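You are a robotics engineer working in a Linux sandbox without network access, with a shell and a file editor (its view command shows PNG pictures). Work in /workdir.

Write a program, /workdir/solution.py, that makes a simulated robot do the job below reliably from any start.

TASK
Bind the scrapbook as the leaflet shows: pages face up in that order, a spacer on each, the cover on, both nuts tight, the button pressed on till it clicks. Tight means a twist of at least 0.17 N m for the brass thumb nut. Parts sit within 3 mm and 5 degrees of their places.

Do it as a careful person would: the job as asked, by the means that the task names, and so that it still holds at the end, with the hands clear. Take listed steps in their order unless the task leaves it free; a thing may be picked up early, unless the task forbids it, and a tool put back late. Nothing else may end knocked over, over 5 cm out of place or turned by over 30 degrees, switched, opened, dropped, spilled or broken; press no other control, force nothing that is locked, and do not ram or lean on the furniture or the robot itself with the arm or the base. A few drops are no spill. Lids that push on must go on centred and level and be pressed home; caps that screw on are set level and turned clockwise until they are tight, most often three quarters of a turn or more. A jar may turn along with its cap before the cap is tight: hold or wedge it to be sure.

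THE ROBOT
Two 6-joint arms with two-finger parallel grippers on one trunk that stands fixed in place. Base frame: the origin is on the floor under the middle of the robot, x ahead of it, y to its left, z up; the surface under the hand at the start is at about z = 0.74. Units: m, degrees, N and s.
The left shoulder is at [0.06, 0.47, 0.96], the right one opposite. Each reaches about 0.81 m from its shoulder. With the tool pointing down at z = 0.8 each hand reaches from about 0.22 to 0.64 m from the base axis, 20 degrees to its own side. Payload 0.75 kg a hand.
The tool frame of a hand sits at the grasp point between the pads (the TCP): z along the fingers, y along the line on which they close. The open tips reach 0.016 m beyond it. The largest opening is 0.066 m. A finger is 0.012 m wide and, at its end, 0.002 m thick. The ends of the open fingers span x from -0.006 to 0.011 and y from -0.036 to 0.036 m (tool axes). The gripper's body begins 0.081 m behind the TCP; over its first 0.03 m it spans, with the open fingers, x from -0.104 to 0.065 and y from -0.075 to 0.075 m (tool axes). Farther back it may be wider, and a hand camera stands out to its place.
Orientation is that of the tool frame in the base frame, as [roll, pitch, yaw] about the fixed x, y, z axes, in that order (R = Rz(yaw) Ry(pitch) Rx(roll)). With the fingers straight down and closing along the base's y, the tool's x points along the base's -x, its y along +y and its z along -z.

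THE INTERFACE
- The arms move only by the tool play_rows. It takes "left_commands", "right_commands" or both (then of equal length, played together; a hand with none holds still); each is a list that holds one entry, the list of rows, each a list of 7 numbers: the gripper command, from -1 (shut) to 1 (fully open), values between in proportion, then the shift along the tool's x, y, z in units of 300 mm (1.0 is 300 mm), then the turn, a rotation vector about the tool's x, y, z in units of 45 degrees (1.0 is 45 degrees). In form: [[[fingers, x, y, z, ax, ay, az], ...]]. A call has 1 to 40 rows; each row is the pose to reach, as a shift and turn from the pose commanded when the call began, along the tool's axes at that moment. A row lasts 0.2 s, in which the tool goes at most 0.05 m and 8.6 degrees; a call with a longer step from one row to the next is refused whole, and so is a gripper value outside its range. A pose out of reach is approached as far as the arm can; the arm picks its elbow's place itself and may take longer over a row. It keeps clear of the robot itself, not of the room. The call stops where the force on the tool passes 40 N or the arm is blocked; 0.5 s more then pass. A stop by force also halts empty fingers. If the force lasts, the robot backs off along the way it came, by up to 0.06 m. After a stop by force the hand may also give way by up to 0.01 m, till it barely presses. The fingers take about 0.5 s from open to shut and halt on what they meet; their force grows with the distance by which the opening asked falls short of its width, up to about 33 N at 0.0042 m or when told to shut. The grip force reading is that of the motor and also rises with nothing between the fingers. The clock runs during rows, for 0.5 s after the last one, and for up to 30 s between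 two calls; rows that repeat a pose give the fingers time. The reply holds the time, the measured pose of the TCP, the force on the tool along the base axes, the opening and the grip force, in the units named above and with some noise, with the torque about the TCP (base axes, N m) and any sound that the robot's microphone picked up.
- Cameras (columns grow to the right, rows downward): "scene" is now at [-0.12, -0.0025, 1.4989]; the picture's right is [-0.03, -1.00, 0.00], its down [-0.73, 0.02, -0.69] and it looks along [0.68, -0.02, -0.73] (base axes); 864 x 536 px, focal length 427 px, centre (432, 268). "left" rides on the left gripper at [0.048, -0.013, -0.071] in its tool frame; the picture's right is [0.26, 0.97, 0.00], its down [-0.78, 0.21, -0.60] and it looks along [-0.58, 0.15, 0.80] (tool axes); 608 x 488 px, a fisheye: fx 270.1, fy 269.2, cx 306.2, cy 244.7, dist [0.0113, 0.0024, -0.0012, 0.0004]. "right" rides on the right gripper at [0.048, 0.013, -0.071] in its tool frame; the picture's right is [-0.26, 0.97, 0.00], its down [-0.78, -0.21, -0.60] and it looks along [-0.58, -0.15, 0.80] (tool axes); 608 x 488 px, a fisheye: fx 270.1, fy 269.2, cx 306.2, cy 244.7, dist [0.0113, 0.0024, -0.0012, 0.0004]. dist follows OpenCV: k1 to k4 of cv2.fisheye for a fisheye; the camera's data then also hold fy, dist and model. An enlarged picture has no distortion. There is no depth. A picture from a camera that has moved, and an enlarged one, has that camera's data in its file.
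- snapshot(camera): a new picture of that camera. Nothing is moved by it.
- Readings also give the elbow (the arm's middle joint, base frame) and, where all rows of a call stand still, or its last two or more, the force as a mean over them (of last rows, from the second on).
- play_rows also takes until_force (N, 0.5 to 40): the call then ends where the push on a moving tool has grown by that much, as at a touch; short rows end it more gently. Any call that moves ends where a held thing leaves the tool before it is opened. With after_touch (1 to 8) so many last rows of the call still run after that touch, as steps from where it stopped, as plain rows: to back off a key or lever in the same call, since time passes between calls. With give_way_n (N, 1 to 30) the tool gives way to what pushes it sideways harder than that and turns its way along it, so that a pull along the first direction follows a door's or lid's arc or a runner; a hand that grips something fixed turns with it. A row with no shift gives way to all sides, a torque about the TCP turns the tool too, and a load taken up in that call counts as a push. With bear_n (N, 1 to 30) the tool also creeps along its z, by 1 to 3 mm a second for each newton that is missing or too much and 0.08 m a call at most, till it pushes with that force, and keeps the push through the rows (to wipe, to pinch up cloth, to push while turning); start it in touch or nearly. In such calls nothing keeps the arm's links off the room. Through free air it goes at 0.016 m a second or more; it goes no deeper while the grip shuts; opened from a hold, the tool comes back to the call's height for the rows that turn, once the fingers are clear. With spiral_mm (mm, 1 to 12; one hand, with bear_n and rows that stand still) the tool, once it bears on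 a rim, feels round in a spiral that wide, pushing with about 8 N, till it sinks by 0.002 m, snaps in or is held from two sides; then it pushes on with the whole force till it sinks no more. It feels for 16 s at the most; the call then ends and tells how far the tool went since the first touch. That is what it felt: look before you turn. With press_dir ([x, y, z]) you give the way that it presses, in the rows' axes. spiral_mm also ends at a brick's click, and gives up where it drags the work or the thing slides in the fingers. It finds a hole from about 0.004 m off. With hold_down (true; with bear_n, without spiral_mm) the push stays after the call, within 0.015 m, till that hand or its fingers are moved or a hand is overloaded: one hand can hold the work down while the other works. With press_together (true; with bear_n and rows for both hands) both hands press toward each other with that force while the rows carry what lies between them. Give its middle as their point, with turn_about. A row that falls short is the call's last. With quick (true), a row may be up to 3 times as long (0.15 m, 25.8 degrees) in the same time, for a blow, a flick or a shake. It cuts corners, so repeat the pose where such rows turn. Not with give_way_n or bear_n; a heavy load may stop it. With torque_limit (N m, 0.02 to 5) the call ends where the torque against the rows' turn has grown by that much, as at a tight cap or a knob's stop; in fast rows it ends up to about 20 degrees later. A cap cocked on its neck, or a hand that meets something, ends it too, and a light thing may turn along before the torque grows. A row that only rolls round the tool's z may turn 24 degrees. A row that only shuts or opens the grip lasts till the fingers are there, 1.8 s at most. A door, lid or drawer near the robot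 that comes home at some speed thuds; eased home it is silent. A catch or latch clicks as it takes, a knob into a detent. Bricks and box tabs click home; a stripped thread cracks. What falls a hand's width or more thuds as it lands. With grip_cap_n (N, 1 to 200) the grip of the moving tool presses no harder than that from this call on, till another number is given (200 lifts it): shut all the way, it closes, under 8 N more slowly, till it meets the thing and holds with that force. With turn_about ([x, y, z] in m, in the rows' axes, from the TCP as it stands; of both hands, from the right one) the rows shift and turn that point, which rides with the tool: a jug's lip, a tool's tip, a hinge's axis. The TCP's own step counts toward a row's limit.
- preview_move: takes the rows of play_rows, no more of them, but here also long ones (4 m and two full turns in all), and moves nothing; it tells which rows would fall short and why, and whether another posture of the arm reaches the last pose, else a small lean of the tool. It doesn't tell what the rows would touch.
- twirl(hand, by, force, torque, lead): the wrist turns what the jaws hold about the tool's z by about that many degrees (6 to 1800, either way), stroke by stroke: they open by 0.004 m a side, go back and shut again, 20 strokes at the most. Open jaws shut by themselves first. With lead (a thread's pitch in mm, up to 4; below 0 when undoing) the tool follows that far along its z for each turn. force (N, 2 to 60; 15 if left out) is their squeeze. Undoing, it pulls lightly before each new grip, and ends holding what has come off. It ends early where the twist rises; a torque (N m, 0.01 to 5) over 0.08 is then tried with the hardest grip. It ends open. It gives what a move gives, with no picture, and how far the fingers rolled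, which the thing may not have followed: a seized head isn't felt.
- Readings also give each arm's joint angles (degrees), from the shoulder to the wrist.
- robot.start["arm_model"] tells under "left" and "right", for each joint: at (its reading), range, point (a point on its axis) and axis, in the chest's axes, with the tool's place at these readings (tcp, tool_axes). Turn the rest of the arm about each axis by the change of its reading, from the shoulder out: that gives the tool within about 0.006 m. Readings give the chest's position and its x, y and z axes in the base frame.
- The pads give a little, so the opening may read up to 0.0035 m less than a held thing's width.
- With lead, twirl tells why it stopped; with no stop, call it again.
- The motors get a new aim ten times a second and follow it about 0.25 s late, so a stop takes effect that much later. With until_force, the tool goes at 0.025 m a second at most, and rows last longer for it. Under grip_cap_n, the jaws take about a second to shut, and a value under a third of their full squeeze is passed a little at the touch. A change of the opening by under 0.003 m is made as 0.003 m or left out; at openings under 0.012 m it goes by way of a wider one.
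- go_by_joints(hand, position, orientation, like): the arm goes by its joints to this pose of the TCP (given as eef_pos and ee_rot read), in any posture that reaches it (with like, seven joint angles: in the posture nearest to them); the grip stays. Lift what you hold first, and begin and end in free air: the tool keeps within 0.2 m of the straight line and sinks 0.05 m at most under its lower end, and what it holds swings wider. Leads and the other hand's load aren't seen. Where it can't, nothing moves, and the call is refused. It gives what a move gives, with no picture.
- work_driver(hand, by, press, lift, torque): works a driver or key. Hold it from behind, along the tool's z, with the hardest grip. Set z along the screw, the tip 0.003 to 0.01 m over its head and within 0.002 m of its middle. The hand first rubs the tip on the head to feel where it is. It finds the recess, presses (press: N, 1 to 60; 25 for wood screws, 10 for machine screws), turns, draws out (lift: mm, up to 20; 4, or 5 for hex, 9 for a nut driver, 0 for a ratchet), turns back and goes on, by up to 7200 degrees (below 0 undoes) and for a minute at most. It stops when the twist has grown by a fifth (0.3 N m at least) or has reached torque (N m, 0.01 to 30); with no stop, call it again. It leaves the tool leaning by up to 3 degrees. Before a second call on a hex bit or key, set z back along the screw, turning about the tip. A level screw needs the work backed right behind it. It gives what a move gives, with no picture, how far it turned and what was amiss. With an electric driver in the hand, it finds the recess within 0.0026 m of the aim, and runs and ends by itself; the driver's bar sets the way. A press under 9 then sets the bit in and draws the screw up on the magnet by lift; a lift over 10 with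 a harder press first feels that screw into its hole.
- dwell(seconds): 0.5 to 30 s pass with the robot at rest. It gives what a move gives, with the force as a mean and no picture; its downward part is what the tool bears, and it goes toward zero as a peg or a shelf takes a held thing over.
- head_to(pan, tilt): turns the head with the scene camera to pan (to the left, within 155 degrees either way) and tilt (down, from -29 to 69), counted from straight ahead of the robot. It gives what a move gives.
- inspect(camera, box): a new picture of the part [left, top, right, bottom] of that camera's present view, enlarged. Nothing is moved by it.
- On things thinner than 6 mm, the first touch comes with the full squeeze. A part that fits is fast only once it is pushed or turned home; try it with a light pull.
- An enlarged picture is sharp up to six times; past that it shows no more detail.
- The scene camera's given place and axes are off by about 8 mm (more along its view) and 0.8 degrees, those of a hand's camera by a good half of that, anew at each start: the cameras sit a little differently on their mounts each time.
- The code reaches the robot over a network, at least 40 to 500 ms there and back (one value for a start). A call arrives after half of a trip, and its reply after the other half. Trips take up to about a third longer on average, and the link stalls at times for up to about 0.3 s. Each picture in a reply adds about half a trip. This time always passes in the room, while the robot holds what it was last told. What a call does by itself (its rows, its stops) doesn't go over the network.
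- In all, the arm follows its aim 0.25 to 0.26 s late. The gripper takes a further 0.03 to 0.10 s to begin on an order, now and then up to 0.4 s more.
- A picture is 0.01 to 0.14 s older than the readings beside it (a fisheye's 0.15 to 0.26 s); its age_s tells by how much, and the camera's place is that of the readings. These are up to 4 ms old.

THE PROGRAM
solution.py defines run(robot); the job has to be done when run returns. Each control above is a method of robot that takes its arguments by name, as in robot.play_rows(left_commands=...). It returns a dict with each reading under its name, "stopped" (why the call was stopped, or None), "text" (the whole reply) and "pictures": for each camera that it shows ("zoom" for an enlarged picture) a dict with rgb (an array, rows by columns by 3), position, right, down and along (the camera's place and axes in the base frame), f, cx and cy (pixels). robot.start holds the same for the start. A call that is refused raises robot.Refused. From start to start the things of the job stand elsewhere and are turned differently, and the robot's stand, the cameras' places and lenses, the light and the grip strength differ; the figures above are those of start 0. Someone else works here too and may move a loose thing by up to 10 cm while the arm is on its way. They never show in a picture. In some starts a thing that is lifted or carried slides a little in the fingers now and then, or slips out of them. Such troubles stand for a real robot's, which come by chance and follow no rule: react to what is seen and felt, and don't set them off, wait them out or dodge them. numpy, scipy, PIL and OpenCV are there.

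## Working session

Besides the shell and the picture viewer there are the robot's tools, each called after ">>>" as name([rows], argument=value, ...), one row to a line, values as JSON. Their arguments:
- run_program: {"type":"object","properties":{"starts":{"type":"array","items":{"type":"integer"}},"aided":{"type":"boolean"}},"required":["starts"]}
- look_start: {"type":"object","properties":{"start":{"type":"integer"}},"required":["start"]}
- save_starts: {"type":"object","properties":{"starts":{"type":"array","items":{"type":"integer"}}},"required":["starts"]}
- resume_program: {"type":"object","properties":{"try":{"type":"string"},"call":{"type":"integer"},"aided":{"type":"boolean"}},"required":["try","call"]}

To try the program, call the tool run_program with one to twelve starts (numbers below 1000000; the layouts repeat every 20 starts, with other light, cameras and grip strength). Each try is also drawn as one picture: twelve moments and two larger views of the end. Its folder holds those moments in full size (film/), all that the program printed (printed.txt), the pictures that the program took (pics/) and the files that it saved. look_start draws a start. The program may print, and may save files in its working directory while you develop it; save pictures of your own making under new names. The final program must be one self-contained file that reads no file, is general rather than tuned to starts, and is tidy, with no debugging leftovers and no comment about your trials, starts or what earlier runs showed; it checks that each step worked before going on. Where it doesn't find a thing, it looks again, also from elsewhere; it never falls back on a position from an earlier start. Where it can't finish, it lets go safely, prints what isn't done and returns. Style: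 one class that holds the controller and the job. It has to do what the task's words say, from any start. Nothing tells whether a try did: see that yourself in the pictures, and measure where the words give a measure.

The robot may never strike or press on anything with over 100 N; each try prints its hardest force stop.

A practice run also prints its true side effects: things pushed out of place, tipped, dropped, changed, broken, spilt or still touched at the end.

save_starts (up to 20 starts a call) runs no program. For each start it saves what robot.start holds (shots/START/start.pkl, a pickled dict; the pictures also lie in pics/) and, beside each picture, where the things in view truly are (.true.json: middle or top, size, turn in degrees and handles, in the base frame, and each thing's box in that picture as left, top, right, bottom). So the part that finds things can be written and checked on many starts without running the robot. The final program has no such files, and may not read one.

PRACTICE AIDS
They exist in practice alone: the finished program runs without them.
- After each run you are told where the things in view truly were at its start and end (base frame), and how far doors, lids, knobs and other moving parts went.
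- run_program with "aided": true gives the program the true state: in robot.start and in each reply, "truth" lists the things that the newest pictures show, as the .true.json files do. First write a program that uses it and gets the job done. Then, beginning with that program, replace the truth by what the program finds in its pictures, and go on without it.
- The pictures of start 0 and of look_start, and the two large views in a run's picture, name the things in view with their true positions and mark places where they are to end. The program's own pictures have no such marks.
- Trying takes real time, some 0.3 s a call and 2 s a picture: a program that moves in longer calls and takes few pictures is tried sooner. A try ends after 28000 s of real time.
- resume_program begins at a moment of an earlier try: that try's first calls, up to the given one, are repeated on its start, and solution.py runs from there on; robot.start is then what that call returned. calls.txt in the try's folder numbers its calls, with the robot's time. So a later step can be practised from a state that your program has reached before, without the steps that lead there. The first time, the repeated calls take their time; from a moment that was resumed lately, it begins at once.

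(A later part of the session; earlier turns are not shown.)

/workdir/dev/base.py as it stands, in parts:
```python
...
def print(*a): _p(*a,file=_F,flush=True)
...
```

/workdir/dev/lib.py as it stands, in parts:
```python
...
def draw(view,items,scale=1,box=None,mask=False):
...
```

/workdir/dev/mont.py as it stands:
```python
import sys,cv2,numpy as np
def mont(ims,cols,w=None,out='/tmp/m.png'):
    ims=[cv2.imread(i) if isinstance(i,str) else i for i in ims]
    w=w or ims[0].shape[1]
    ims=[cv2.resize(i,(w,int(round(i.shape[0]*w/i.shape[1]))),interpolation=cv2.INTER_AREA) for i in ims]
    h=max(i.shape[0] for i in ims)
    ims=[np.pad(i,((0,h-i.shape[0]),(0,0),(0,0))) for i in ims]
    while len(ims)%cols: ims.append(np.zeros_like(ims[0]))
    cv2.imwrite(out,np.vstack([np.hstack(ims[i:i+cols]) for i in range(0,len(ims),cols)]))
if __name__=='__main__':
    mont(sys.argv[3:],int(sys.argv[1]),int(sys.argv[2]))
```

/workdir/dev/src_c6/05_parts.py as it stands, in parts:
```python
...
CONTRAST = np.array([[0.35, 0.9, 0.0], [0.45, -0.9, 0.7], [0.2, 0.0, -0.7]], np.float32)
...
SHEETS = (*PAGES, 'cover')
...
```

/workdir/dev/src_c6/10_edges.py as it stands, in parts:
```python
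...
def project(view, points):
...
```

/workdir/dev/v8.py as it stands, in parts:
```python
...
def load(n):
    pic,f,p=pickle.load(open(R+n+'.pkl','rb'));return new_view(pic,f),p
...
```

```bash
cd /workdir; cat src/45_finish.py src/50_run.py; cat dev/mk.py dev/f2.py; cat dev/g1.py; cat dev/lib.py
```

```text
    # ------------------------------------------------------------ the nuts and the button

    def straddle(self, seat, pad, depth):
        """Brings the left hand's fingers round the nut on its post, that far from the wrist's axis and below its seat."""
        arm = self.left
        heading = np.arctan2(*(seat[:2, 3] - arm.base[:2, 3])[::-1])
        goal = hand_down(seat[:3, 3] + (0, 0, TIP - depth), heading + 30 * DEG) @ pose((-pad, 0, 0))
        self.come_over(arm, goal)
        arm.opening = LOOSE
        self.settle(arm, shifted(goal, z=0.028))
        self.lower(arm, goal)
        self.trace('straddle', arm, goal)

    def run_down(self):
        """Spins the nut between the fingers down its thread, stroke by stroke, till it bears on the cover."""
        arm, parts = self.left, np.linspace(0, 1, 15)
        for _ in range(10):
            turn = min(arm.q[5] + ROLL, 2 * ROLL)
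            forth = [(0, 0.002, turn * part) for part in (0, *parts, 1)]
            back = [(LOOSE, 0, turn - 2 * ROLL * part) for part in parts]
            rows = [[2 * opening / OPEN - 1, *map(float, np.array([0, 0, push, 0, 0, roll]) / ROW)] for opening, push, roll in forth + back]
            self.note(self.robot.play_rows(left_commands=[rows], torque_limit=0.15))
            self.trace('stroke', self.tool(arm)[:3, 3] * 1e3, arm.q[5] / DEG, arm.force, arm.gap * 1e3)
            arm.aim = arm.read if self.reply['stopped'] else arm.aim @ pose(turn=(0, 0, turn - 2 * ROLL))
            if self.reply['stopped']:
                break
        self.let_go(arm, LOOSE)

    def tighten(self):
        """Turns the nut between the fingers on in small steps. Gives the twist of each, less the wrist's own friction."""
        arm, pad = self.left, pose((PAD / 2, 0, 0))

        def twist_after(turn):
            self.play((arm, [(arm.aim @ turn, 1)]), hold=1)
            return -np.dot(self.reply['left_moment'], arm.read[:3, 2])
        friction = np.mean([twist_after(pose(turn=(0, 0, 3 * DEG))) for _ in range(3)])
        self.set_grip(arm, 0)
        twists = [0.0]
        while len(twists) < 20 and twists[-1] < FIRM and arm.gap > NUT[0] - 0.006:
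            twists.append(twist_after(pad @ pose(turn=(0, 0, 4 * DEG)) @ inverse(pad)) - friction)
        self.trace('tighten', friction * 1e3, np.array(twists) * 1e3)
        self.let_go(arm, LOOSE)
        return twists

    def make_tight(self, seat):
        """Tightens the nut over that seat, running it down while it turns easily. True if it was tight from the outset."""
        for attempt in range(7):
            self.straddle(seat, 0.75 * PAD, KNURL)
            twists = self.tighten()
            if max(twists[-FACET:]) > TIGHT:
                return attempt == 0 and max(twists[:FACET]) > TIGHT
            self.straddle(seat, NUT_PAD, 0.005)
            self.run_down()
        raise Unfinished('a nut does not get tight')

    def screw_on(self):
        """Screws a nut onto each post. As each presses the stack together under the other, both are tried till they hold."""
        seats = [self.book @ pose((SPINE, y, self.stack + NUT[1])) for y in (-HOLE_OFFSET, HOLE_OFFSET)]
        for seat in seats:
            self.bring('nut', turned(seat), POST_TOP - self.stack, 0.006)
            self.wanted['nut'] -= 1
            if not self.left.load:
                self.straddle(seat, NUT_PAD, 0.005)
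            self.run_down()
            self.make_tight(seat)
            if not self.in_place('nut', seat):
                self.faults.append('a nut is tight but is not seen to sit on the cover')
        if not any(all([self.make_tight(seat) for seat in seats]) for _ in range(4)):
            self.faults.append('the nuts do not stay tight')

    def find_stud(self):
        """The pose of the stud's top. The cover has some play on the posts."""
        arm, cover = self.left, self.book @ pose((0, 0, self.stack))
        self.come_over(arm, hand_down(carry(cover, STUD) - (0, 0, 0.025)))
        self.play((arm, []))
        view = self.hand_view(arm)
        found = fit(view, MODELS['cover'], cover, spread_of(1.5, 1, 0.5, 1))
        self.trace('sight', view, 'cover', cover, found)
        stud = (found.at if found.share > 0.55 else cover) @ pose(STUD)
        found = fit(view, MODELS['stud'], stud, spread_of(0.7, 0.3, 0.1, 0), 100)
        self.trace('sight', view, 'stud', stud, found)
        return pose((found.at if found.share > 0.55 else stud)[:3, 3])

    def clicked(self):
        return 'snap' in self.heard or 'click' in self.heard

    def press_down(self):
        """Presses straight down with the left hand till something clicks, or as hard as is safe."""
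        arm, start = self.left, self.tool(self.left)
        for _ in range(20):
            steer = np.clip(0.7 * self.miss(arm, start, (0, 0, TIP))[0][:2], -0.0015, 0.0015)
            if self.clicked() or arm.force[2] > 33 or not self.play((arm, [(shifted(arm.aim, *steer, -0.003), 0.003)]), hold=1):
                break
            self.trace('press', arm, start, (0, 0, TIP))
        self.play((arm, [(self.aim_at(arm, arm.q), 0.006)]), hold=0)

    def press_button(self):
        """Sets the button on its stud and presses it home. One that does not click is taken off and set anew."""
        arm, self.heard = self.left, ''
        for _ in range(3):
            if arm.load:
                self.lay_down(arm, arm.load.source)
            seat = self.bring('button', turned(shifted(self.find_stud(), z=BUTTON[1] - STUD[2])), STUD[2], 0.005)
            if not arm.load:
                self.straddle(seat, PAD, 0.005)
                self.set_grip(arm, 0)
            self.press_down()
            if self.clicked() or not arm.load:
                break
        self.let_go(arm, BUTTON[0] + 0.010)
        self.wanted['button'] -= 1
        if not self.clicked():
            self.faults.append('the button does not click')
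        elif not self.in_place('button', seat):
            self.faults.append('the button clicked but is not seen to sit on the cover')

    # ------------------------------------------------------------ the job

    def prepare(self):
        """Looks everything over and slides the board to where the left hand reaches the posts from straight above."""
        self.park(self.left, self.right)
        self.aim_head()
        view = self.survey()
        self.home = self.board[:2, 3].copy()
        self.order = self.read_leaflet(view)
        self.risers = [inverse(self.board) @ at for name in SHEETS for at in self.parts[name]]
        self.calibrate_arms()
        self.gather()
        self.slide_board(0, max(self.home[0] - 0.045, shoulder(self.left)[0] + 0.375))
        self.slide_board(1, 0.15)
        self.locate_book()

    def assemble(self):
        for page in self.order:
            self.stack_up(page)
            self.stack_up('spacer')
        self.stack_up('cover')
        self.screw_on()
        self.press_button()

    def clear_up(self):
        """Lays down what a hand still holds and slides the board back to where it was."""
        for arm in self.arms.values():
            if arm.load:
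                self.lay_down(arm, arm.load.source)
        if self.home is not None:
            self.park(self.left, self.right)
            for axis in (1, 0):
                self.slide_board(axis, self.home[axis])

    def attempt(self, *stages):
        try:
            for stage in stages:
                stage()
        except (Unfinished, self.robot.Refused) as trouble:
            self.faults.append(str(trouble))

    def bind(self):
        self.attempt(self.prepare, self.assemble)
        self.attempt(self.clear_up)
        self.attempt(lambda: self.park(self.left, self.right))
        missing = [f'{count} {NAMES[kind]}' for kind, count in self.wanted.items() if count]
        self.faults += ['not fitted: ' + ', '.join(missing)] * bool(missing)
        print('Not done: ' + '; '.join(self.faults) + '.' if self.faults else 'The scrapbook is bound.')


def run(robot):
    Scrapbook(robot).bind()
import sys,glob,pickle,zlib,base64
from types import SimpleNamespace
s=''.join(open(f).read() for f in sorted(glob.glob('/workdir/src/*.py')))
if len(sys.argv)>1:
    s+=open('/workdir/dev/hooks.py').read()
    st=None
    if len(sys.argv)>2:
        n,d=pickle.load(open(sys.argv[2],'rb'))
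        if d.get('scene') is not None: d['scene'].rgb=d['scene'].colour=d['scene'].clear=None
        st=base64.b64encode(zlib.compress(pickle.dumps((n,d)))).decode();print('resume at call',n)
    s+='STATE=%r\n'%st+open(sys.argv[1]).read()
open('/workdir/solution.py','w').write(s);compile(s,'s','exec')
def run(robot):
    j=Dev(Wrap(robot));j.bind();j.mark('end');log(j.faults)
import os,hashlib
def nuts_truth(j): return sorted([x for x in j.robot.truth if 'nut' in x['name'] and x['centre'][2]>.8],key=lambda x:x['centre'][0])
class Audit(Dev):
    def probe(j,i,seat,plan):
        arm,pad=j.left,pose((PAD/2,0,0));j.straddle(seat,.75*PAD,KNURL)
        def tw(turn):
            j.play((arm,[(arm.aim@turn,1)]),hold=1);return -np.dot(j.reply['left_moment'],arm.read[:3,2])
        fr=np.mean([tw(pose(turn=(0,0,np.sign(plan[0])*3*DEG))) for _ in range(3)]);j.set_grip(arm,0);log('PROBE',i,'friction %.3f'%fr,'grip',j.reply['left_grip_force'])
        for n in plan:
            for _ in range(abs(n)):
                t=tw(pad@pose(turn=(0,0,np.sign(n)*4*DEG))@inverse(pad));N=nuts_truth(j)
                log('P',j.robot.n,i,np.sign(n),'%.0f'%(t*1e3),'q %.1f'%(arm.q[5]/DEG),'yaw',[x['yaw'] for x in N],'gap %.1f'%(arm.gap*1e3),'F',arm.force,'M',np.array(j.reply['left_moment'])*1e3,j.tool(arm)[:3,3]*1e3)
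        j.let_go(arm,LOOSE)
    def press_button(j):
        Dev.press_button(j)
        seats=[j.book@pose((SPINE,y,j.stack+NUT[1])) for y in(-HOLE_OFFSET,HOLE_OFFSET)]
        j.probe(1,seats[1],[15]);j.probe(0,seats[0],[-25,35]);j.probe(1,seats[1],[-25,35])
    def clear_up(j): pass
class Dropper(Wrap):
    drop=None
    def play_rows(s,**kw):
        if s.drop:
            hand,row,w=s.drop;s.drop=None;rows=kw[hand+'_commands'][0];row=min(row,len(rows)-2)
            for r in rows[row:row+4]: r[0]=2*min(w+.008,OPEN)/OPEN-1
            log('DROP row',row,'of',len(rows))
        return Wrap.__getattr__(s,'play_rows')(**kw)
class Drops(Dev):
    def looks(j,kind):
        v=j.survey();views={'scene':v};T=j.robot.truth
        for arm,y in((j.left,.26),(j.left,.10)):
            j.come_over(arm,hand_down((.42,y*arm.side,.88)));j.play((arm,[]));views['%s%.2f'%(arm.hand,y)]=j.hand_view(arm)
        for v in views.values(): v.rgb=v.rgb.round().astype(np.uint8);v.colour=None
        pickle.dump(dict(views=views,kind=kind,truth=T,board=j.board,book=j.book,stack=j.stack,wanted=dict(j.wanted),state={k:x for k,x in state_of(j).items() if k!='scene'}),open('drop%03d.pkl'%j.robot.n,'wb'))
    def drop_one(j,kind):
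        top=j.book@pose((0,0,j.stack))
        seats={'spacer':[top@flat((SPINE,0,.004),y) for y in(-np.pi/2,np.pi/2)],'nut':turned(top@pose((SPINE,.03,.013))),'button':turned(top@pose((.01,-.026,.01)))}.get(kind,[top])
        if not j.parts[kind]: log('none',kind);return
        try: seat=j.fetch(kind,seats)
        except Unfinished as e: log('EXC',e);return
        arm=j.left;j.robot.drop=('left',int(RNG.integers(4,15)),WIDTHS[kind]);n=j.robot.n;src=arm.load.source[:3,3]
        j.travel(arm,j.carrying(arm,shifted(seat,z=POST_TOP-j.stack+.045))[0]);arm.load=None
        j.park(j.left);log('DROPPED',n,kind,src*1e3,[(np.array(x['centre'])*1e3,x['tilt']) for x in j.robot.truth if kind in x['name'] and 'back' not in x['name'] and ('button' in x['name'])==(kind=='button')]);j.looks(kind)
    def assemble(j):
        depth=int(RNG.integers(1,4))
        for page in j.order[:depth]: j.stack_up(page);j.stack_up('spacer')
        for kind in ['nut','spacer','button','nut','spacer','button','nut']+[*j.order[depth:],'cover']*2:
            if time.time()-T0<2900 or 1: j.drop_one(kind)
            if j.robot.t>1500: break
    def clear_up(j): pass
def run(robot):
    global RNG,T0
    T0=time.time();h=int(hashlib.md5(robot.start['pictures']['scene']['rgb'].tobytes()).hexdigest(),16);RNG=np.random.default_rng(h%10**9)
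    board=[x for x in robot.start['truth'] if 'board' in x['name']][0]['centre']
    drops=board[0]<.46
    j=(Drops if drops else Audit)(Dropper(robot));log('mode',type(j).__name__);j.bind();j.mark('end');log(j.faults)
import glob,pickle,sys,time
sys.path.insert(0,'/workdir/dev')
exec(compile(''.join(open(f).read() for f in sorted(glob.glob('/workdir/src/*.py'))),'src','exec'))
from mont import mont
np.set_printoptions(precision=2,suppress=True,linewidth=170)
def draw(view,items,scale=1,box=None,mask=False):
    im=np.ascontiguousarray(view.rgb[...,::-1].astype(np.uint8))
    if mask: im[view.clear==0]=im[view.clear==0]//2+np.array([90,0,0],np.uint8)
    x0,y0=0,0
    if box is not None: x0,y0=max(0,int(box[0])),max(0,int(box[1]));im=im[y0:int(box[3]),x0:int(box[2])]
    im=cv2.resize(im,None,fx=scale,fy=scale,interpolation=cv2.INTER_CUBIC)
    for m,at in items:
        p,n=visible_edges(view,m,at)
        if len(p)==0: continue
        for u in (project(view,carry(at,p))-(x0,y0)+.5)*scale-.5: cv2.circle(im,tuple(np.rint(u*16).astype(int).tolist()),14,(255,255,0),-1,cv2.LINE_AA,4)
    return im
def truth_of(tr,name): return [t for t in tr if name in t['name']]
def mosaic(pics):
    f=pics[0]['f'];ox=[-p['cx'] for p in pics];oy=[-p['cy'] for p in pics];x0,y0=min(ox),min(oy)
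    W=int(max(o-x0+p['rgb'].shape[1] for o,p in zip(ox,pics)))+1;H=int(max(o-y0+p['rgb'].shape[0] for o,p in zip(oy,pics)))+1
    c=np.zeros((H,W,3),np.uint8)
    for p,a,b in zip(pics,ox,oy):
        a,b=round(a-x0),round(b-y0);c[b:b+p['rgb'].shape[0],a:a+p['rgb'].shape[1]]=p['rgb']
    return new_view(dict(pics[0],cx=-x0,cy=-y0),camera_pose(pics[0]),c)
import json
def pic(run,n,cam='zoom'):
    d=json.load(open(f'{run}/pics/{n:03d}_{cam}.json'));d['rgb']=cv2.imread(f'{run}/pics/{n:03d}_{cam}.png')[...,::-1];return d
def from_ckpt(f):
    j=Scrapbook.__new__(Scrapbook);vars(j).update(pickle.load(open(f,'rb'))[1]);return j
def old_view(arm,run,n,gap=.066):
    p=pic(run,n,arm.hand);t=camera_pose(p)@inverse(arm.mount)
    q=posture_for(arm,t);q=solve(arm,t,q);v=new_view(p,true_camera(arm,q));hide_fingers(v,true_tool(arm,q),gap);return v,true_tool(arm,q)
def pic_no(run,n):
    """picture number of the snapshot/inspect call n"""
    import os,re
    calls=[l.split() for l in open(run+'/calls.txt') if re.match(r'\d+ ',l)]
    shots=[int(c[0]) for c in calls if c[3] in('snapshot','inspect')]
    files=sorted({int(f.split('_')[0]) for f in os.listdir(run+'/pics')}-{0})
    return dict(zip(shots,files)).get(n),len(shots),len(files)
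```

```bash
cd /workdir; cat dev/hooks.py; for s in 85 86 88 91 95 99; do echo == $s; grep -E "DROPPED|EXC|STOP|none|LOST" runs/036_start$s/out.txt | cut -c1-330; done
```

```text
import pickle,base64,zlib,traceback,time
np.set_printoptions(precision=1,suppress=True,linewidth=200)
import json
OUT=open('out.txt','w');TRU=open('truth.txt','w')
def log(*a): print(*a,file=OUT,flush=True)
class Wrap:
    def __init__(s,r): s.r=r;s.start=r.start;s.Refused=r.Refused;s.n=0;s.truth=r.start.get('truth');s.t=0
    def __getattr__(s,k):
        f=getattr(s.r,k)
        def g(**kw):
            rep=f(**kw);s.n+=1;s.t=rep.get('t',s.t)
            if rep.get('truth'): s.truth=rep['truth'];print(json.dumps([s.n,s.t,s.truth]),file=TRU,flush=True)
            if rep.get('heard'): log('  HEARD',s.n,rep['heard'])
            if rep.get('stopped'): log('  STOP',s.n,k,rep['stopped'])
            return rep
        return g
def state_of(j): return {k:v for k,v in vars(j).items() if k not in('robot','reply')}
def save(j,name): pickle.dump((j.robot.n,state_of(j)),open(name+'.ckpt','wb'));log('checkpoint',name,j.robot.n,'t',j.robot.t)
def restore(j,text):
    n,st=pickle.loads(zlib.decompress(base64.b64decode(text)));vars(j).update(st);j.robot.n=n
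    if j.scene is not None: j.scene.clear=np.ones((536,864),np.uint8)
def show(j,arm,tag=''):
    t=j.tool(arm);log(tag,arm.hand[0],'tool',t[:3,3]*1e3,'aim-read',(arm.aim[:3,3]-arm.read[:3,3])*1e3,'tilt',t[:2,2]/DEG,'F',arm.force,'gap %.1f'%(arm.gap*1e3))
def resumed(robot,cls=None):
    cls=cls or Dev;j=cls.__new__(cls);j.robot=Wrap(robot);j.reply=robot.start;restore(j,STATE);return j
def drawn(view,items,scale=1):
    im=np.ascontiguousarray(view.rgb[...,::-1].astype(np.uint8));im[view.clear==0]=im[view.clear==0]*.75+np.array([40,0,0])
    for m,at in items:
        p,n=visible_edges(view,m,at)
        if len(p):
            for u in project(view,carry(at,p)): cv2.circle(im,tuple(np.rint(u*16).astype(int).tolist()),10,(255,255,0),-1,cv2.LINE_AA,4)
    return im
class Dev(Scrapbook):
    def attempt(j,*stages):
        try:
            for st in stages: st()
        except Exception as e: j.faults.append(str(e));log('EXC',j.robot.n,traceback.format_exc()[-700:] if type(e) is not Unfinished else e)
    def mark(j,name): save(j,name);log('wall',time.strftime('%H:%M:%S',time.gmtime()))
    def stack_up(j,k): Scrapbook.stack_up(j,k);j.mark('s%02d'%round(j.stack*1e3))
    def calibrate_arms(j):
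        j.mark('begin');Scrapbook.calibrate_arms(j)
        for a in j.arms.values(): log('calib',a.hand,'%.2f'%getattr(a,'residue',-1),len(a.sightings),a.errors[:6]/DEG,a.errors[6:9]*1e3,a.errors[12:15]*1e3)
        j.mark('cal')
    def gather(j): Scrapbook.gather(j);j.mark('gathered')
    def locate_book(j): Scrapbook.locate_book(j);j.mark('book')
    def screw_on(j): Scrapbook.screw_on(j);j.mark('nuts')
    def press_button(j): Scrapbook.press_button(j);j.mark('button')
    def trace(j,tag,*a):
        n=j.robot.n
        if tag=='survey':
            cv2.imwrite('d%03d_survey.jpg'%n,drawn(a[0],[(MODELS['board'],j.board)]+[(MODELS[k],at) for k,v in j.parts.items() for at in v]))
            log(n,'survey t %.0f'%j.robot.t,j.board[:2,3]*1e3,'%.1f'%(yaw_of(j.board)/DEG),''.join(k[:2]+str(len(v))+' ' for k,v in j.parts.items()))
        elif tag in('sight','held','posts','SLID'):
            view,kind,at,f=a;m=MODELS[kind] if isinstance(kind,str) else kind;name=kind if isinstance(kind,str) else ''
            cv2.imwrite('d%03d_%s%s.jpg'%(n,tag,name),drawn(view,[(m,f.at)]),[cv2.IMWRITE_JPEG_QUALITY,92])
            pickle.dump((dict(frame=view.frame,clear=view.clear,focal=view.focal,centre=view.centre,dist=view.dist),m,at),open('d%03d_%s%s.pkl'%(n,tag,name),'wb')) if KEEP else None
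            log(n,' ',tag,name,'sh %.2f n %d'%(f.share,f.count),'at',f.at[:3,3]*1e3,'d',(f.at[:3,3]-at[:3,3])*1e3,twist_of(pose(turn=f.at[:3,:3]@at[:3,:3].T))[3:]/DEG)
        elif isinstance(a[0],Record):
            arm=a[0];sh,tu=j.miss(arm,a[1],a[2] if len(a)>2 else (0,0,0))
            log(n,' ',tag,arm.hand[0],'miss',sh*1e3,tu/DEG,'' if tag not in('push','draw') else (arm.aim[:3,3]-arm.read[:3,3])*1e3,'F',arm.force.round(),'gap %.1f D %.0f'%(arm.gap*1e3,stretch(arm,j.tool(arm))*1e3))
        else: log(n,' ',tag,*a)
KEEP=False
== 85
DROPPED 328 nut [343.8 171.  765.2] [(array([386., 128., 757.]), 0), (array([504., 200., 783.]), 180)]
DROPPED 350 spacer [356.7  31.3 754.5] [(array([490., 206., 762.]), 0), (array([315.,  12., 755.]), 180), (array([353.,  26., 755.]), 0), (array([489., 206., 773.]), 0), (array([ 343., -176.,  755.]), 0)]
DROPPED 372 button [391.8 199.6 761.2] [(array([390., 194., 756.]), 0)]
DROPPED 394 nut [385.1 138.7 764.8] [(array([382., 133., 757.]), 0), (array([504., 200., 783.]), 180)]
DROPPED 415 spacer [354.2  36.2 754.6] [(array([490., 206., 762.]), 0), (array([315.,  12., 755.]), 180), (array([391.,  77., 755.]), 180), (array([489., 206., 773.]), 0), (array([ 343., -176.,  755.]), 0)]
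DROPPED 437 button [389.  204.1 761.7] [(array([461., 142., 778.]), 19)]
DROPPED 459 nut [381.  143.7 764.9] [(array([479., 164., 775.]), 0), (array([504., 200., 783.]), 180)]
DROPPED 481 blue [349.7 492.6 761.7] [(array([440., 284., 774.]), 7)]
DROPPED 524 yellow [404.4 -32.4 753.3] [(array([402., -37., 756.]), 0)]
DROPPED 546 pink [353.4 321.8 762. ] [(array([427., 205., 798.]), 50)]
EXC the cover could not be picked up
none blue
DROPPED 640 yellow [403.9 -25.9 753.4] [(array([443.,  52., 770.]), 10)]
EXC the pink page could not be picked up
DROPPED 721 cover [322.1  13.6 753.2] [(array([458., 122., 789.]), 11)]
== 86
DROPPED 180 nut [361.7 192.4 765.3] [(array([528., 226., 825.]), 0), (array([360., 138., 757.]), 0)]
DROPPED 201 spacer [389.   41.9 755.6] [(array([497., 226., 762.]), 0), (array([429., 110., 760.]), 6), (array([ 368., -105.,  755.]), 0), (array([ 368., -159.,  755.]), 0), (array([ 369., -214.,  755.]), 0)]
DROPPED 224 button [351.   91.3 761.9] [(array([409., 163., 756.]), 180)]
DROPPED 247 nut [355.1 136.4 765.1] [(array([528., 226., 825.]), 0), (array([382., 144., 757.]), 0)]
DROPPED 301 spacer [357.1 -77.5 755.4] [(array([497., 226., 762.]), 0), (array([429., 110., 760.]), 6), (array([397.,   7., 755.]), 0), (array([ 368., -159.,  755.]), 0), (array([ 369., -214.,  755.]), 0)]
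DROPPED 323 button [404.5 161.1 761.8] [(array([468., 157., 763.]), 180)]
DROPPED 345 nut [377.6 142.8 765.2] [(array([528., 226., 825.]), 0), (array([378., 148., 757.]), 0)]
DROPPED 368 red [508.6 331.  761.5] [(array([505., 337., 763.]), 0)]
DROPPED 390 blue [359.3 501.6 761.8] [(array([355., 504., 763.]), 0)]
DROPPED 456 yellow [365.2  55.3 760.8] [(array([495., 141., 772.]), 4)]
DROPPED 478 pink [359.8 331.8 761.6] [(array([497., 150., 805.]), 28)]
DROPPED 529 cover [322.6  -9.4 754.3] [(array([396.,  67., 765.]), 6)]
DROPPED 552 red [501.8 334.5 761.5] [(array([502., 324., 763.]), 0)]
DROPPED 574 blue [352.6 503.  761.5] [(array([423., 337., 765.]), 2)]
none yellow
EXC the pink page could not be picked up
DROPPED 634 cover [390.9  65.2 762.8] [(array([407.,  78., 775.]), 15)]
== 88
DROPPED 233 nut [417.1 143.1 764.8] [(array([399., 163., 757.]), 0), (array([419., 112., 757.]), 0)]
DROPPED 254 spacer [374.5 -44.4 755.3] [(array([497., 240., 773.]), 0), (array([410.,  65., 755.]), 0), (array([365., -85., 755.]), 0), (array([497., 240., 762.]), 0), (array([ 396., -147.,  755.]), 0)]
DROPPED 274 button [356.4 123.1 762.8] [(array([342., 141., 756.]), 0)]
DROPPED 294 nut [412.4 148.5 764.9] [(array([522., 270., 760.]), 169), (array([419., 112., 757.]), 0)]
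DROPPED 314 spacer [422.2  50.9 755. ] [(array([497., 240., 773.]), 0), (array([476., 207., 773.]), 0), (array([365., -85., 755.]), 0), (array([497., 240., 762.]), 0), (array([ 396., -147.,  755.]), 0)]
DROPPED 334 button [354.7 127.6 761.9] [(array([426., 166., 764.]), 90)]
DROPPED 369 nut [536.5 254.2 764.6] [(array([516., 274., 759.]), 171), (array([419., 112., 757.]), 0)]
DROPPED 390 blue [379.4 508.1 761.4] [(array([442., 319., 770.]), 3)]
DROPPED 414 yellow [521.3 -21.7 761.2] [(array([490., 167., 782.]), 2)]
DROPPED 435 pink [378.2 338.9 761.8] [(array([498., 181., 791.]), 7)]
DROPPED 481 cover [337.5   5.1 754. ] [(array([323.,  24., 756.]), 0)]
DROPPED 502 blue [439.3 305.8 759.6] [(array([441., 290., 797.]), 36)]
none yellow
EXC the pink page could not be picked up
DROPPED 564 cover [334.5  11.3 753.9] [(array([321.,  29., 756.]), 0)]
== 91
DROPPED 252 nut [374.1 222.8 764.5] [(array([405., 178., 757.]), 0), (array([511., 252., 757.]), 0)]
DROPPED 274 spacer [359.  -62.4 755.1] [(array([495., 220., 773.]), 0), (array([476., 187., 773.]), 0), (array([ 362., -116.,  755.]), 0), (array([ 362., -171.,  755.]), 0), (array([495., 220., 762.]), 0)]
DROPPED 296 button [387.2 103.3 761.8] [(array([405., 138., 756.]), 180)]
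DROPPED 318 nut [509.  251.6 764.6] [(array([405., 178., 757.]), 0), (array([514., 260., 763.]), 90)]
DROPPED 364 spacer [312.5   0.4 755. ] [(array([495., 220., 773.]), 0), (array([476., 187., 773.]), 0), (array([401., 110., 755.]), 0), (array([ 362., -171.,  755.]), 0), (array([495., 220., 762.]), 0)]
DROPPED 386 button [405.3 140.5 761.5] [(array([419., 145., 756.]), 180)]
DROPPED 409 nut [402.3 176.6 764.6] [(array([399., 183., 757.]), 0), (array([514., 260., 763.]), 90)]
DROPPED 431 blue [358.3 493.9 761.3] [(array([390., 408., 766.]), 2)]
DROPPED 478 yellow [321.7  27.3 754.4] [(array([431., 119., 772.]), 11)]
EXC the pink page could not be picked up
  STOP 562 play_rows stopped in row 1 (left hand): the held thing left the tool; the commanded pose is now the measured one
DROPPED 561 cover [321.7  -3.2 754.5] [(array([322.,  11., 756.]), 0)]
EXC the blue page could not be picked up
DROPPED 624 yellow [428.5 118.3 769.9] [(array([495., 161., 782.]), 0)]
DROPPED 673 pink [358.8 323.4 761.2] [(array([390., 290., 764.]), 4)]
DROPPED 698 cover [318.9   9.4 754.5] [(array([433., 110., 778.]), 16)]
== 95
DROPPED 285 nut [386.1 189.3 764.9] [(array([502., 195., 779.]), 158), (array([400., 141., 757.]), 0)]
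DROPPED 307 spacer [376.6 -68.7 756. ] [(array([503., 216., 773.]), 0), (array([425.,  53., 762.]), 8), (array([503., 216., 762.]), 0), (array([ 355., -149.,  755.]), 0), (array([ 373., -233.,  755.]), 0)]
none button
DROPPED 329 nut [405.2 141.1 765. ] [(array([502., 195., 779.]), 159), (array([510., 223., 783.]), 180)]
DROPPED 354 spacer [430.2  53.3 762.6] [(array([502., 217., 773.]), 0), (array([424.,  60., 762.]), 9), (array([503., 216., 762.]), 0), (array([ 355., -149.,  755.]), 0), (array([ 373., -233.,  755.]), 0)]
EXC the button could not be picked up
  STOP 503 play_rows stopped in row 9 (left hand): the force on the tool passed its limit at 45 N (the readings are from after the stop); the commanded pose is now the measured one
  STOP 511 play_rows stopped in row 9 (left hand): the force on the tool passed its limit at 44 N (the readings are from after the stop); the commanded pose is now the measured one
DROPPED 532 nut [526.8 244.8 765.5] [(array([514., 181., 775.]), 180), (array([523., 275., 761.]), 42)]
DROPPED 556 blue [386.6 477.7 761.6] [(array([391., 459., 763.]), 0)]
DROPPED 621 yellow [535.4 495.4 762.2] [(array([520., 406., 763.]), 0)]
DROPPED 643 pink [387.4 309.1 761.7] [(array([502., 155., 806.]), 28)]
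DROPPED 687 cover [414.3 -44.9 754.1] [(array([438.,  34., 772.]), 16)]
  STOP 711 play_rows stopped in row 5 (left hand): the held thing left the tool; the commanded pose is now the measured one
DROPPED 710 blue [396.6 458.9 762.3] [(array([385., 463., 763.]), 0)]
DROPPED 733 yellow [524.5 406.6 762. ] [(array([507., 275., 797.]), 37)]
EXC the pink page could not be picked up
DROPPED 796 cover [442.9  33.9 769.9] [(array([476.,  83., 789.]), 23)]
== 99
DROPPED 212 nut [395.  204.3 764.8] [(array([394.,  84., 757.]), 0), (array([389., 219., 757.]), 0)]
DROPPED 259 spacer [309.4 -17.6 755.3] [(array([493., 235., 762.]), 0), (array([494., 236., 773.]), 0), (array([307.,  -3., 755.]), 0), (array([ 355., -150.,  755.]), 0), (array([ 355., -205.,  755.]), 0)]
DROPPED 282 button [391.1 131.8 761.5] [(array([458., 163., 778.]), 19)]
DROPPED 303 nut [390.9 205.9 764.7] [(array([394.,  84., 757.]), 0), (array([507., 269., 757.]), 0)]
DROPPED 325 spacer [306.6 -15.5 755.1] [(array([493., 235., 762.]), 0), (array([494., 236., 773.]), 0), (array([304.,   2., 755.]), 0), (array([ 355., -150.,  755.]), 0), (array([ 355., -205.,  755.]), 0)]
none button
DROPPED 349 nut [509.5 254.5 763.9] [(array([394.,  84., 757.]), 0), (array([500., 232., 783.]), 180)]
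DROPPED 371 blue [365.1 499.  761.8] [(array([464., 261., 807.]), 48)]
DROPPED 414 yellow [379.8 -18.6 754.1] [(array([446., 103., 775.]), 13)]
DROPPED 436 pink [361.7 328.4 761.7] [(array([485., 160., 819.]), 37)]
DROPPED 511 cover [377.4 -60.4 753.8] [(array([437.,  69., 784.]), 24)]
none blue
none yellow
EXC the pink page could not be picked up
EXC the cover could not be picked up
```

```bash
cd /workdir; cat > dev/dl.py <<'E'
exec(open('/workdir/dev/lib.py').read())
def load_drop(f):
    d=pickle.load(open(f,'rb'))
    for v in d['views'].values(): v.rgb=v.rgb.astype(np.float32);v.colour=v.rgb@CONTRAST
    v=d['views']['scene'];v.clear[:]=0;v.clear[3:-3,3:-3]=1
    return d
def crop(v,c,r=.14,size=400,items=()):
    p=project(v,np.array([c,np.add(c,(0,r,0))]));R=np.linalg.norm(p[1]-p[0]);b=[p[0][0]-R,p[0][1]-R*.8,p[0][0]+R,p[0][1]+R*.8]
    im=draw(v,items,size/(2*R),b);return cv2.resize(im,(size,int(size*.8)))
def sheet(ims,cols,f='/tmp/m.png'):
    while len(ims)%cols: ims.append(np.zeros_like(ims[0]))
    cv2.imwrite(f,np.vstack([np.hstack(ims[i:i+cols]) for i in range(0,len(ims),cols)]))
def label(im,t): cv2.putText(im,t,(4,16),0,.55,(255,255,255),3);cv2.putText(im,t,(4,16),0,.55,(0,0,0),1);return im
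E
cat > /tmp/a.py <<'E'
exec(open('/workdir/dev/dl.py').read())
ims=[]
for f in sorted(glob.glob('runs/036_start*/drop*.pkl')):
    d=load_drop(f)
    if d['kind'] not in SHEETS: continue
    t=[x for x in d['truth'] if d['kind'] in x['name'] and 'back' not in x['name'] and 'button' not in x['name']][0]
    if t['tilt']<3 and t['centre'][2]<.764: continue
    ims.append(label(crop(d['views']['scene'],t['centre'],size=300),'%s %s %s %d'%(f[14:16],f[-7:-4],d['kind'],t['tilt'])))
print(len(ims),t)
sheet(ims,6)
E
python3 /tmp/a.py
```

```text
26 {'name': 'black front cover', 'centre': [0.437, 0.069, 0.784], 'size': [0.14, 0.1, 0.011], 'yaw': -90.0, 'tilt': 24, 'foot_top_z': [0.751, 0.817]}
```

View /tmp/m.png

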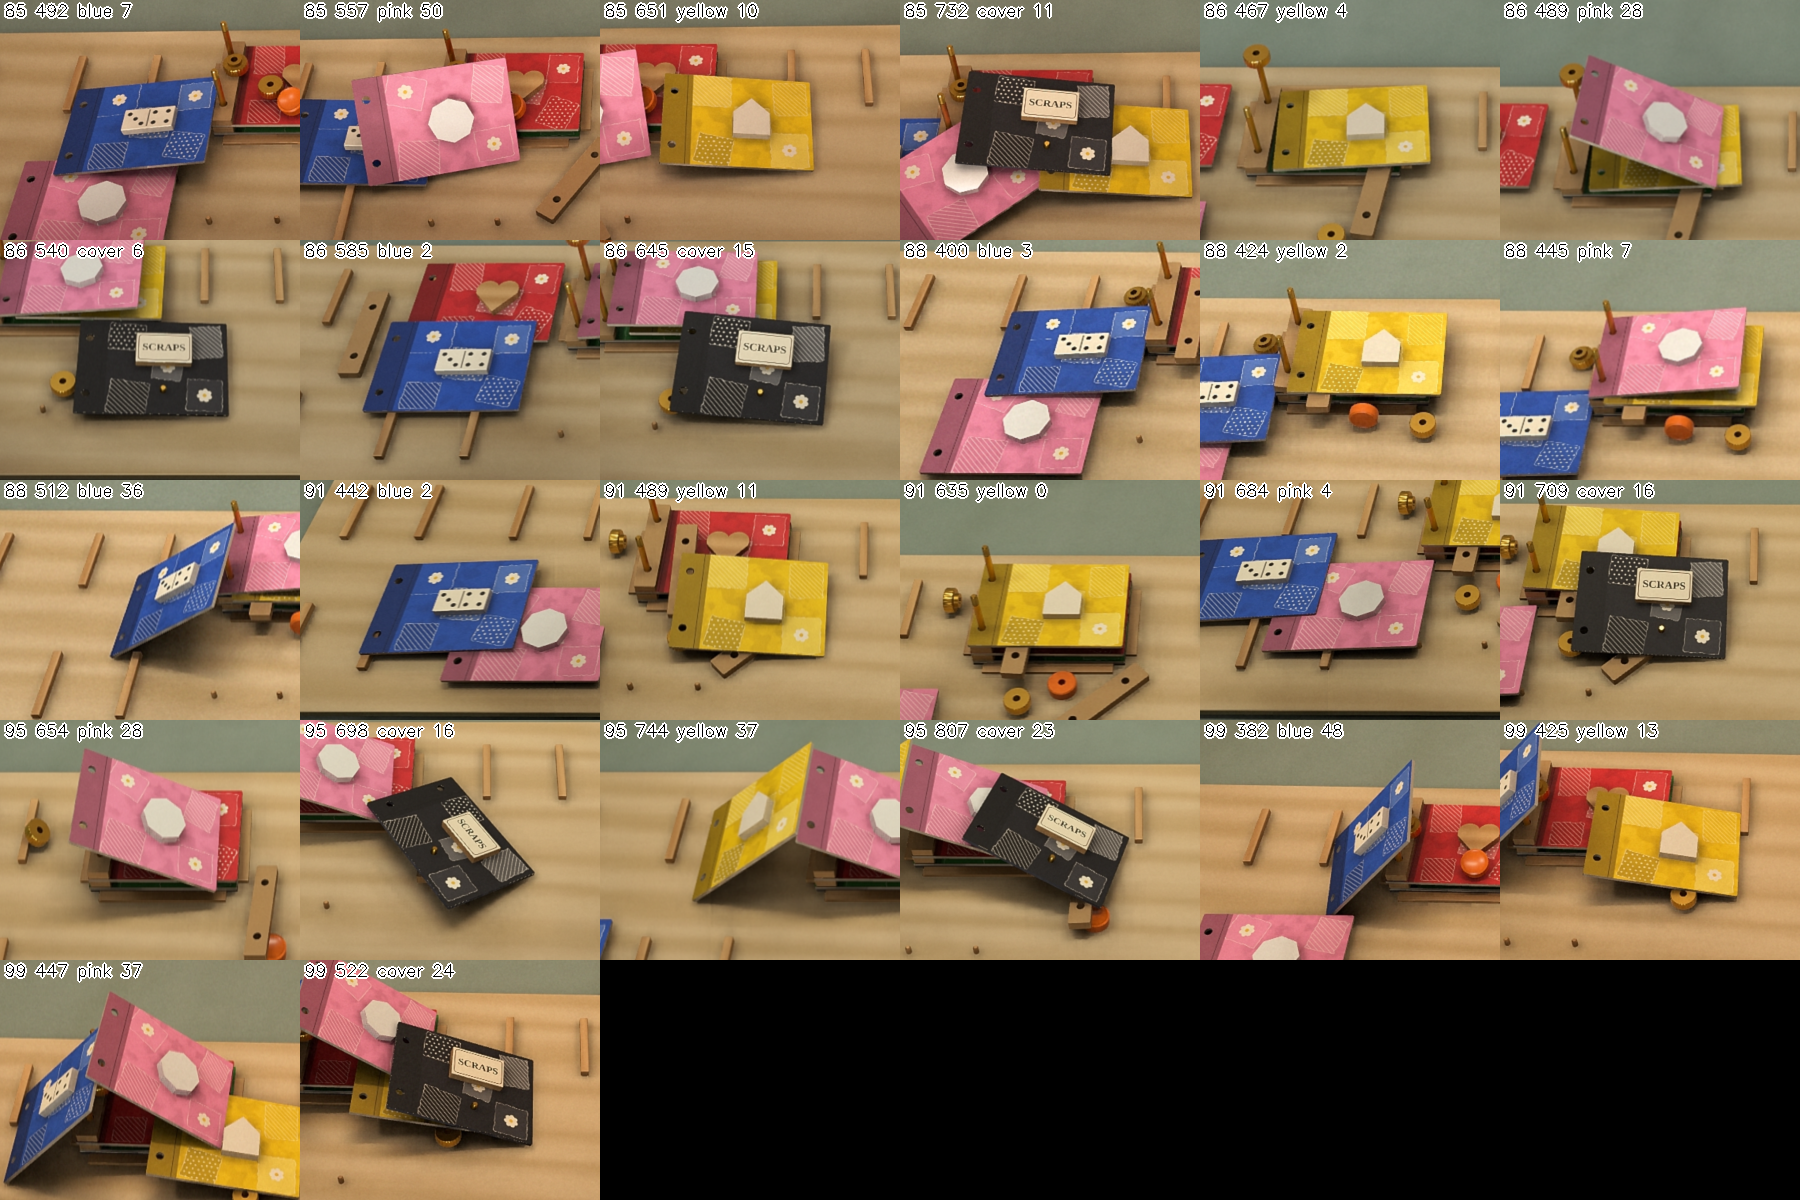

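```bash
cd /workdir; for d in runs/03[0-6]_start*; do if grep -q "mode Drops" $d/out.txt 2>/dev/null; then continue; fi; echo "$d: $(grep -E 'LOST|SLID|left the tool' $d/out.txt | sed -E 's/stopped in row.*held thing left.*/LEFT/; s/sh [0-9.]+ n [0-9]+ at \[[^]]*\]//' | tr -s ' ' | cut -c1-70 | tr '\n' '|')"; done 2>/dev/null | cut -c1-420
```

```text
runs/030_start43: 
runs/031_start43: 
runs/032_start43: 
runs/033_start43: 
runs/034_start60: 
runs/034_start61:  STOP 152 play_rows LEFT|152 behind of: [170.0, -180.0] chest position: [-0.0, 0.0, 0.9602] che|153 LOST green [504.6 143. 888.8]|
runs/034_start65: 
runs/034_start69: 
runs/034_start75: 
runs/034_start77: 
runs/035_start62: 
runs/035_start63: 735 SLID button d [-0.8 -0.1 1.5] [-0.1 1.4 -0. ]|
runs/035_start64: 897 SLID button d [-1. -0.1 1.7] [-0.9 1.8 0. ]|
runs/035_start66: 430 SLID pink d [ 0.3 0.3 -5.7] [-2.2 -3. -0. ]| STOP 511 play_rows LEFT|511 behind 0.0, -200.0] chest position: [0.0001, 0.0001, 0.9602] chest|512 LOST cover [363.2 -9.4 837.4]|711 SLID button d [-0.5 0.1 1.2] [-0.5 2.6 0. ]|
runs/035_start67:  STOP 324 play_rows LEFT|324 behind 70.0, -170.0] chest position: [-0.0001, 0.0002, 0.9601] che|325 LOST blue [380.1 492.8 845.7]|
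runs/035_start68:  STOP 505 play_rows LEFT|505 behind 0.0, -200.0] chest position: [0.0001, 0.0001, 0.9602] chest|506 LOST cover [350.8 -19.5 837.3]|
runs/035_start70: 
runs/035_start72: 
runs/035_start73:  STOP 613 play_rows LEFT|613 behind [210.0, -140.0] chest position: [-0.0001, 0.0, 0.9599] ches|614 LOST cover [530.1 149.4 891.3]| STOP 630 play_rows LEFT|630 behind [180.0, -170.0] chest position: [-0.0001, 0.0, 0.9599] ches|631 LOST nut [341.1 415.4 833. ]|
runs/035_start74: 232 SLID spacer d [-0.1 -0. 0.3] [2.2 0.3 0. ]|
runs/035_start78:  STOP 174 play_rows LEFT|174 behind [190.0, -150.0] chest position: [0.0001, 0.0001, 0.96] ches|175 LOST red [501.3 139.4 887.8]|861 SLID button d [0.1 0.4 1.1] [ 0.5 0.9 -0. ]|
runs/035_start80: 266 SLID red d [-0.1 -0. 0.7] [4.4 0.8 0.1]| STOP 426 play_rows LEFT|426 behind : [90.0, -260.0] chest position: [0.0002, -0.0, 0.96] chest|427 LOST yellow [304.7 51.5 840.8]|616 SLID cover d [-0.1 0.7 0.3] [-0.2 0.3 0. ]|824 SLID button d [-0.5 0.1 0.9] [-1.2 2.7 0. ]|
runs/036_start81: 387 SLID yellow d [-0.8 0.3 -3. ] [-0.4 7. 0.2]|494 SLID pink d [ 0.5 -0.1 -4.9] [-2.1 -3.4 0.1]|
runs/036_start84: 403 SLID spacer d [-0.3 0.1 -1.5] [-0.4 4.3 -0.1]|
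runs/036_start87: 770 SLID button d [-0.4 0. 1. ] [-0.3 1.6 -0. ]|
runs/036_start89: 
runs/036_start96:  STOP 271 play_rows LEFT|271 behind of: [170.0, -170.0] chest position: [0.0, 0.0, 0.9601] ches|272 LOST blue [507.1 152.4 885.7]|385 SLID yellow d [-0.2 -0.7 -1.8] [-4. -0.5 0.4]| STOP 516 play_rows LEFT|516 behind of: [190.0, -160.0] chest position: [0.0, 0.0, 0.9601] ches|517 LOST pink [504.3 144.6 862.9]|
runs/036_start97: 63 SLID spacer d [ 0.6 -0. 3.4] [ 0.5 -4.1 -1. ]| STOP 454 play_rows LEFT|454 behind chest position: [-0.0, -0.0002, 0.9601] chest axes: [[1.0, |459 LOST pink [515. 141.8 836.6]|
```

```bash
cd /workdir; cat > /tmp/a.py <<'E'
exec(open('/workdir/dev/dl.py').read())
ims=[];seen=set()
for f in sorted(glob.glob('runs/036_start*/drop*.pkl')):
    d=load_drop(f)
    if d['kind'] in SHEETS: continue
    for t in [x for x in d['truth'] if d['kind'] in x['name'] and ('button' in x['name'])==(d['kind']=='button')]:
        if t['tilt']<3 and t['centre'][2]<.759 or d['kind']=='spacer' and (t['tilt']>177 or abs(t['centre'][0]-d['book'][0,3])<.03 and t['centre'][1]-d['book'][1,3]>.045): continue
        k=(f[14:16],t['name'],tuple(np.round(t['centre'],2)))
        if k in seen: continue
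        seen.add(k)
        ims.append(label(crop(d['views']['scene'],t['centre'],r=.07,size=300),'%s %s %s %d z%d'%(f[14:16],f[-7:-4],d['kind'],t['tilt'],t['centre'][2]*1e3)))
print(len(ims),t)
sheet(ims,6)
E
python3 /tmp/a.py
```

```text
22 {'name': 'brass thumb nut', 'centre': [0.5, 0.232, 0.783], 'size': [0.024, 0.024, 0.013], 'yaw': 45.0, 'tilt': 180, 'foot_top_z': [0.777, 0.79]}
```

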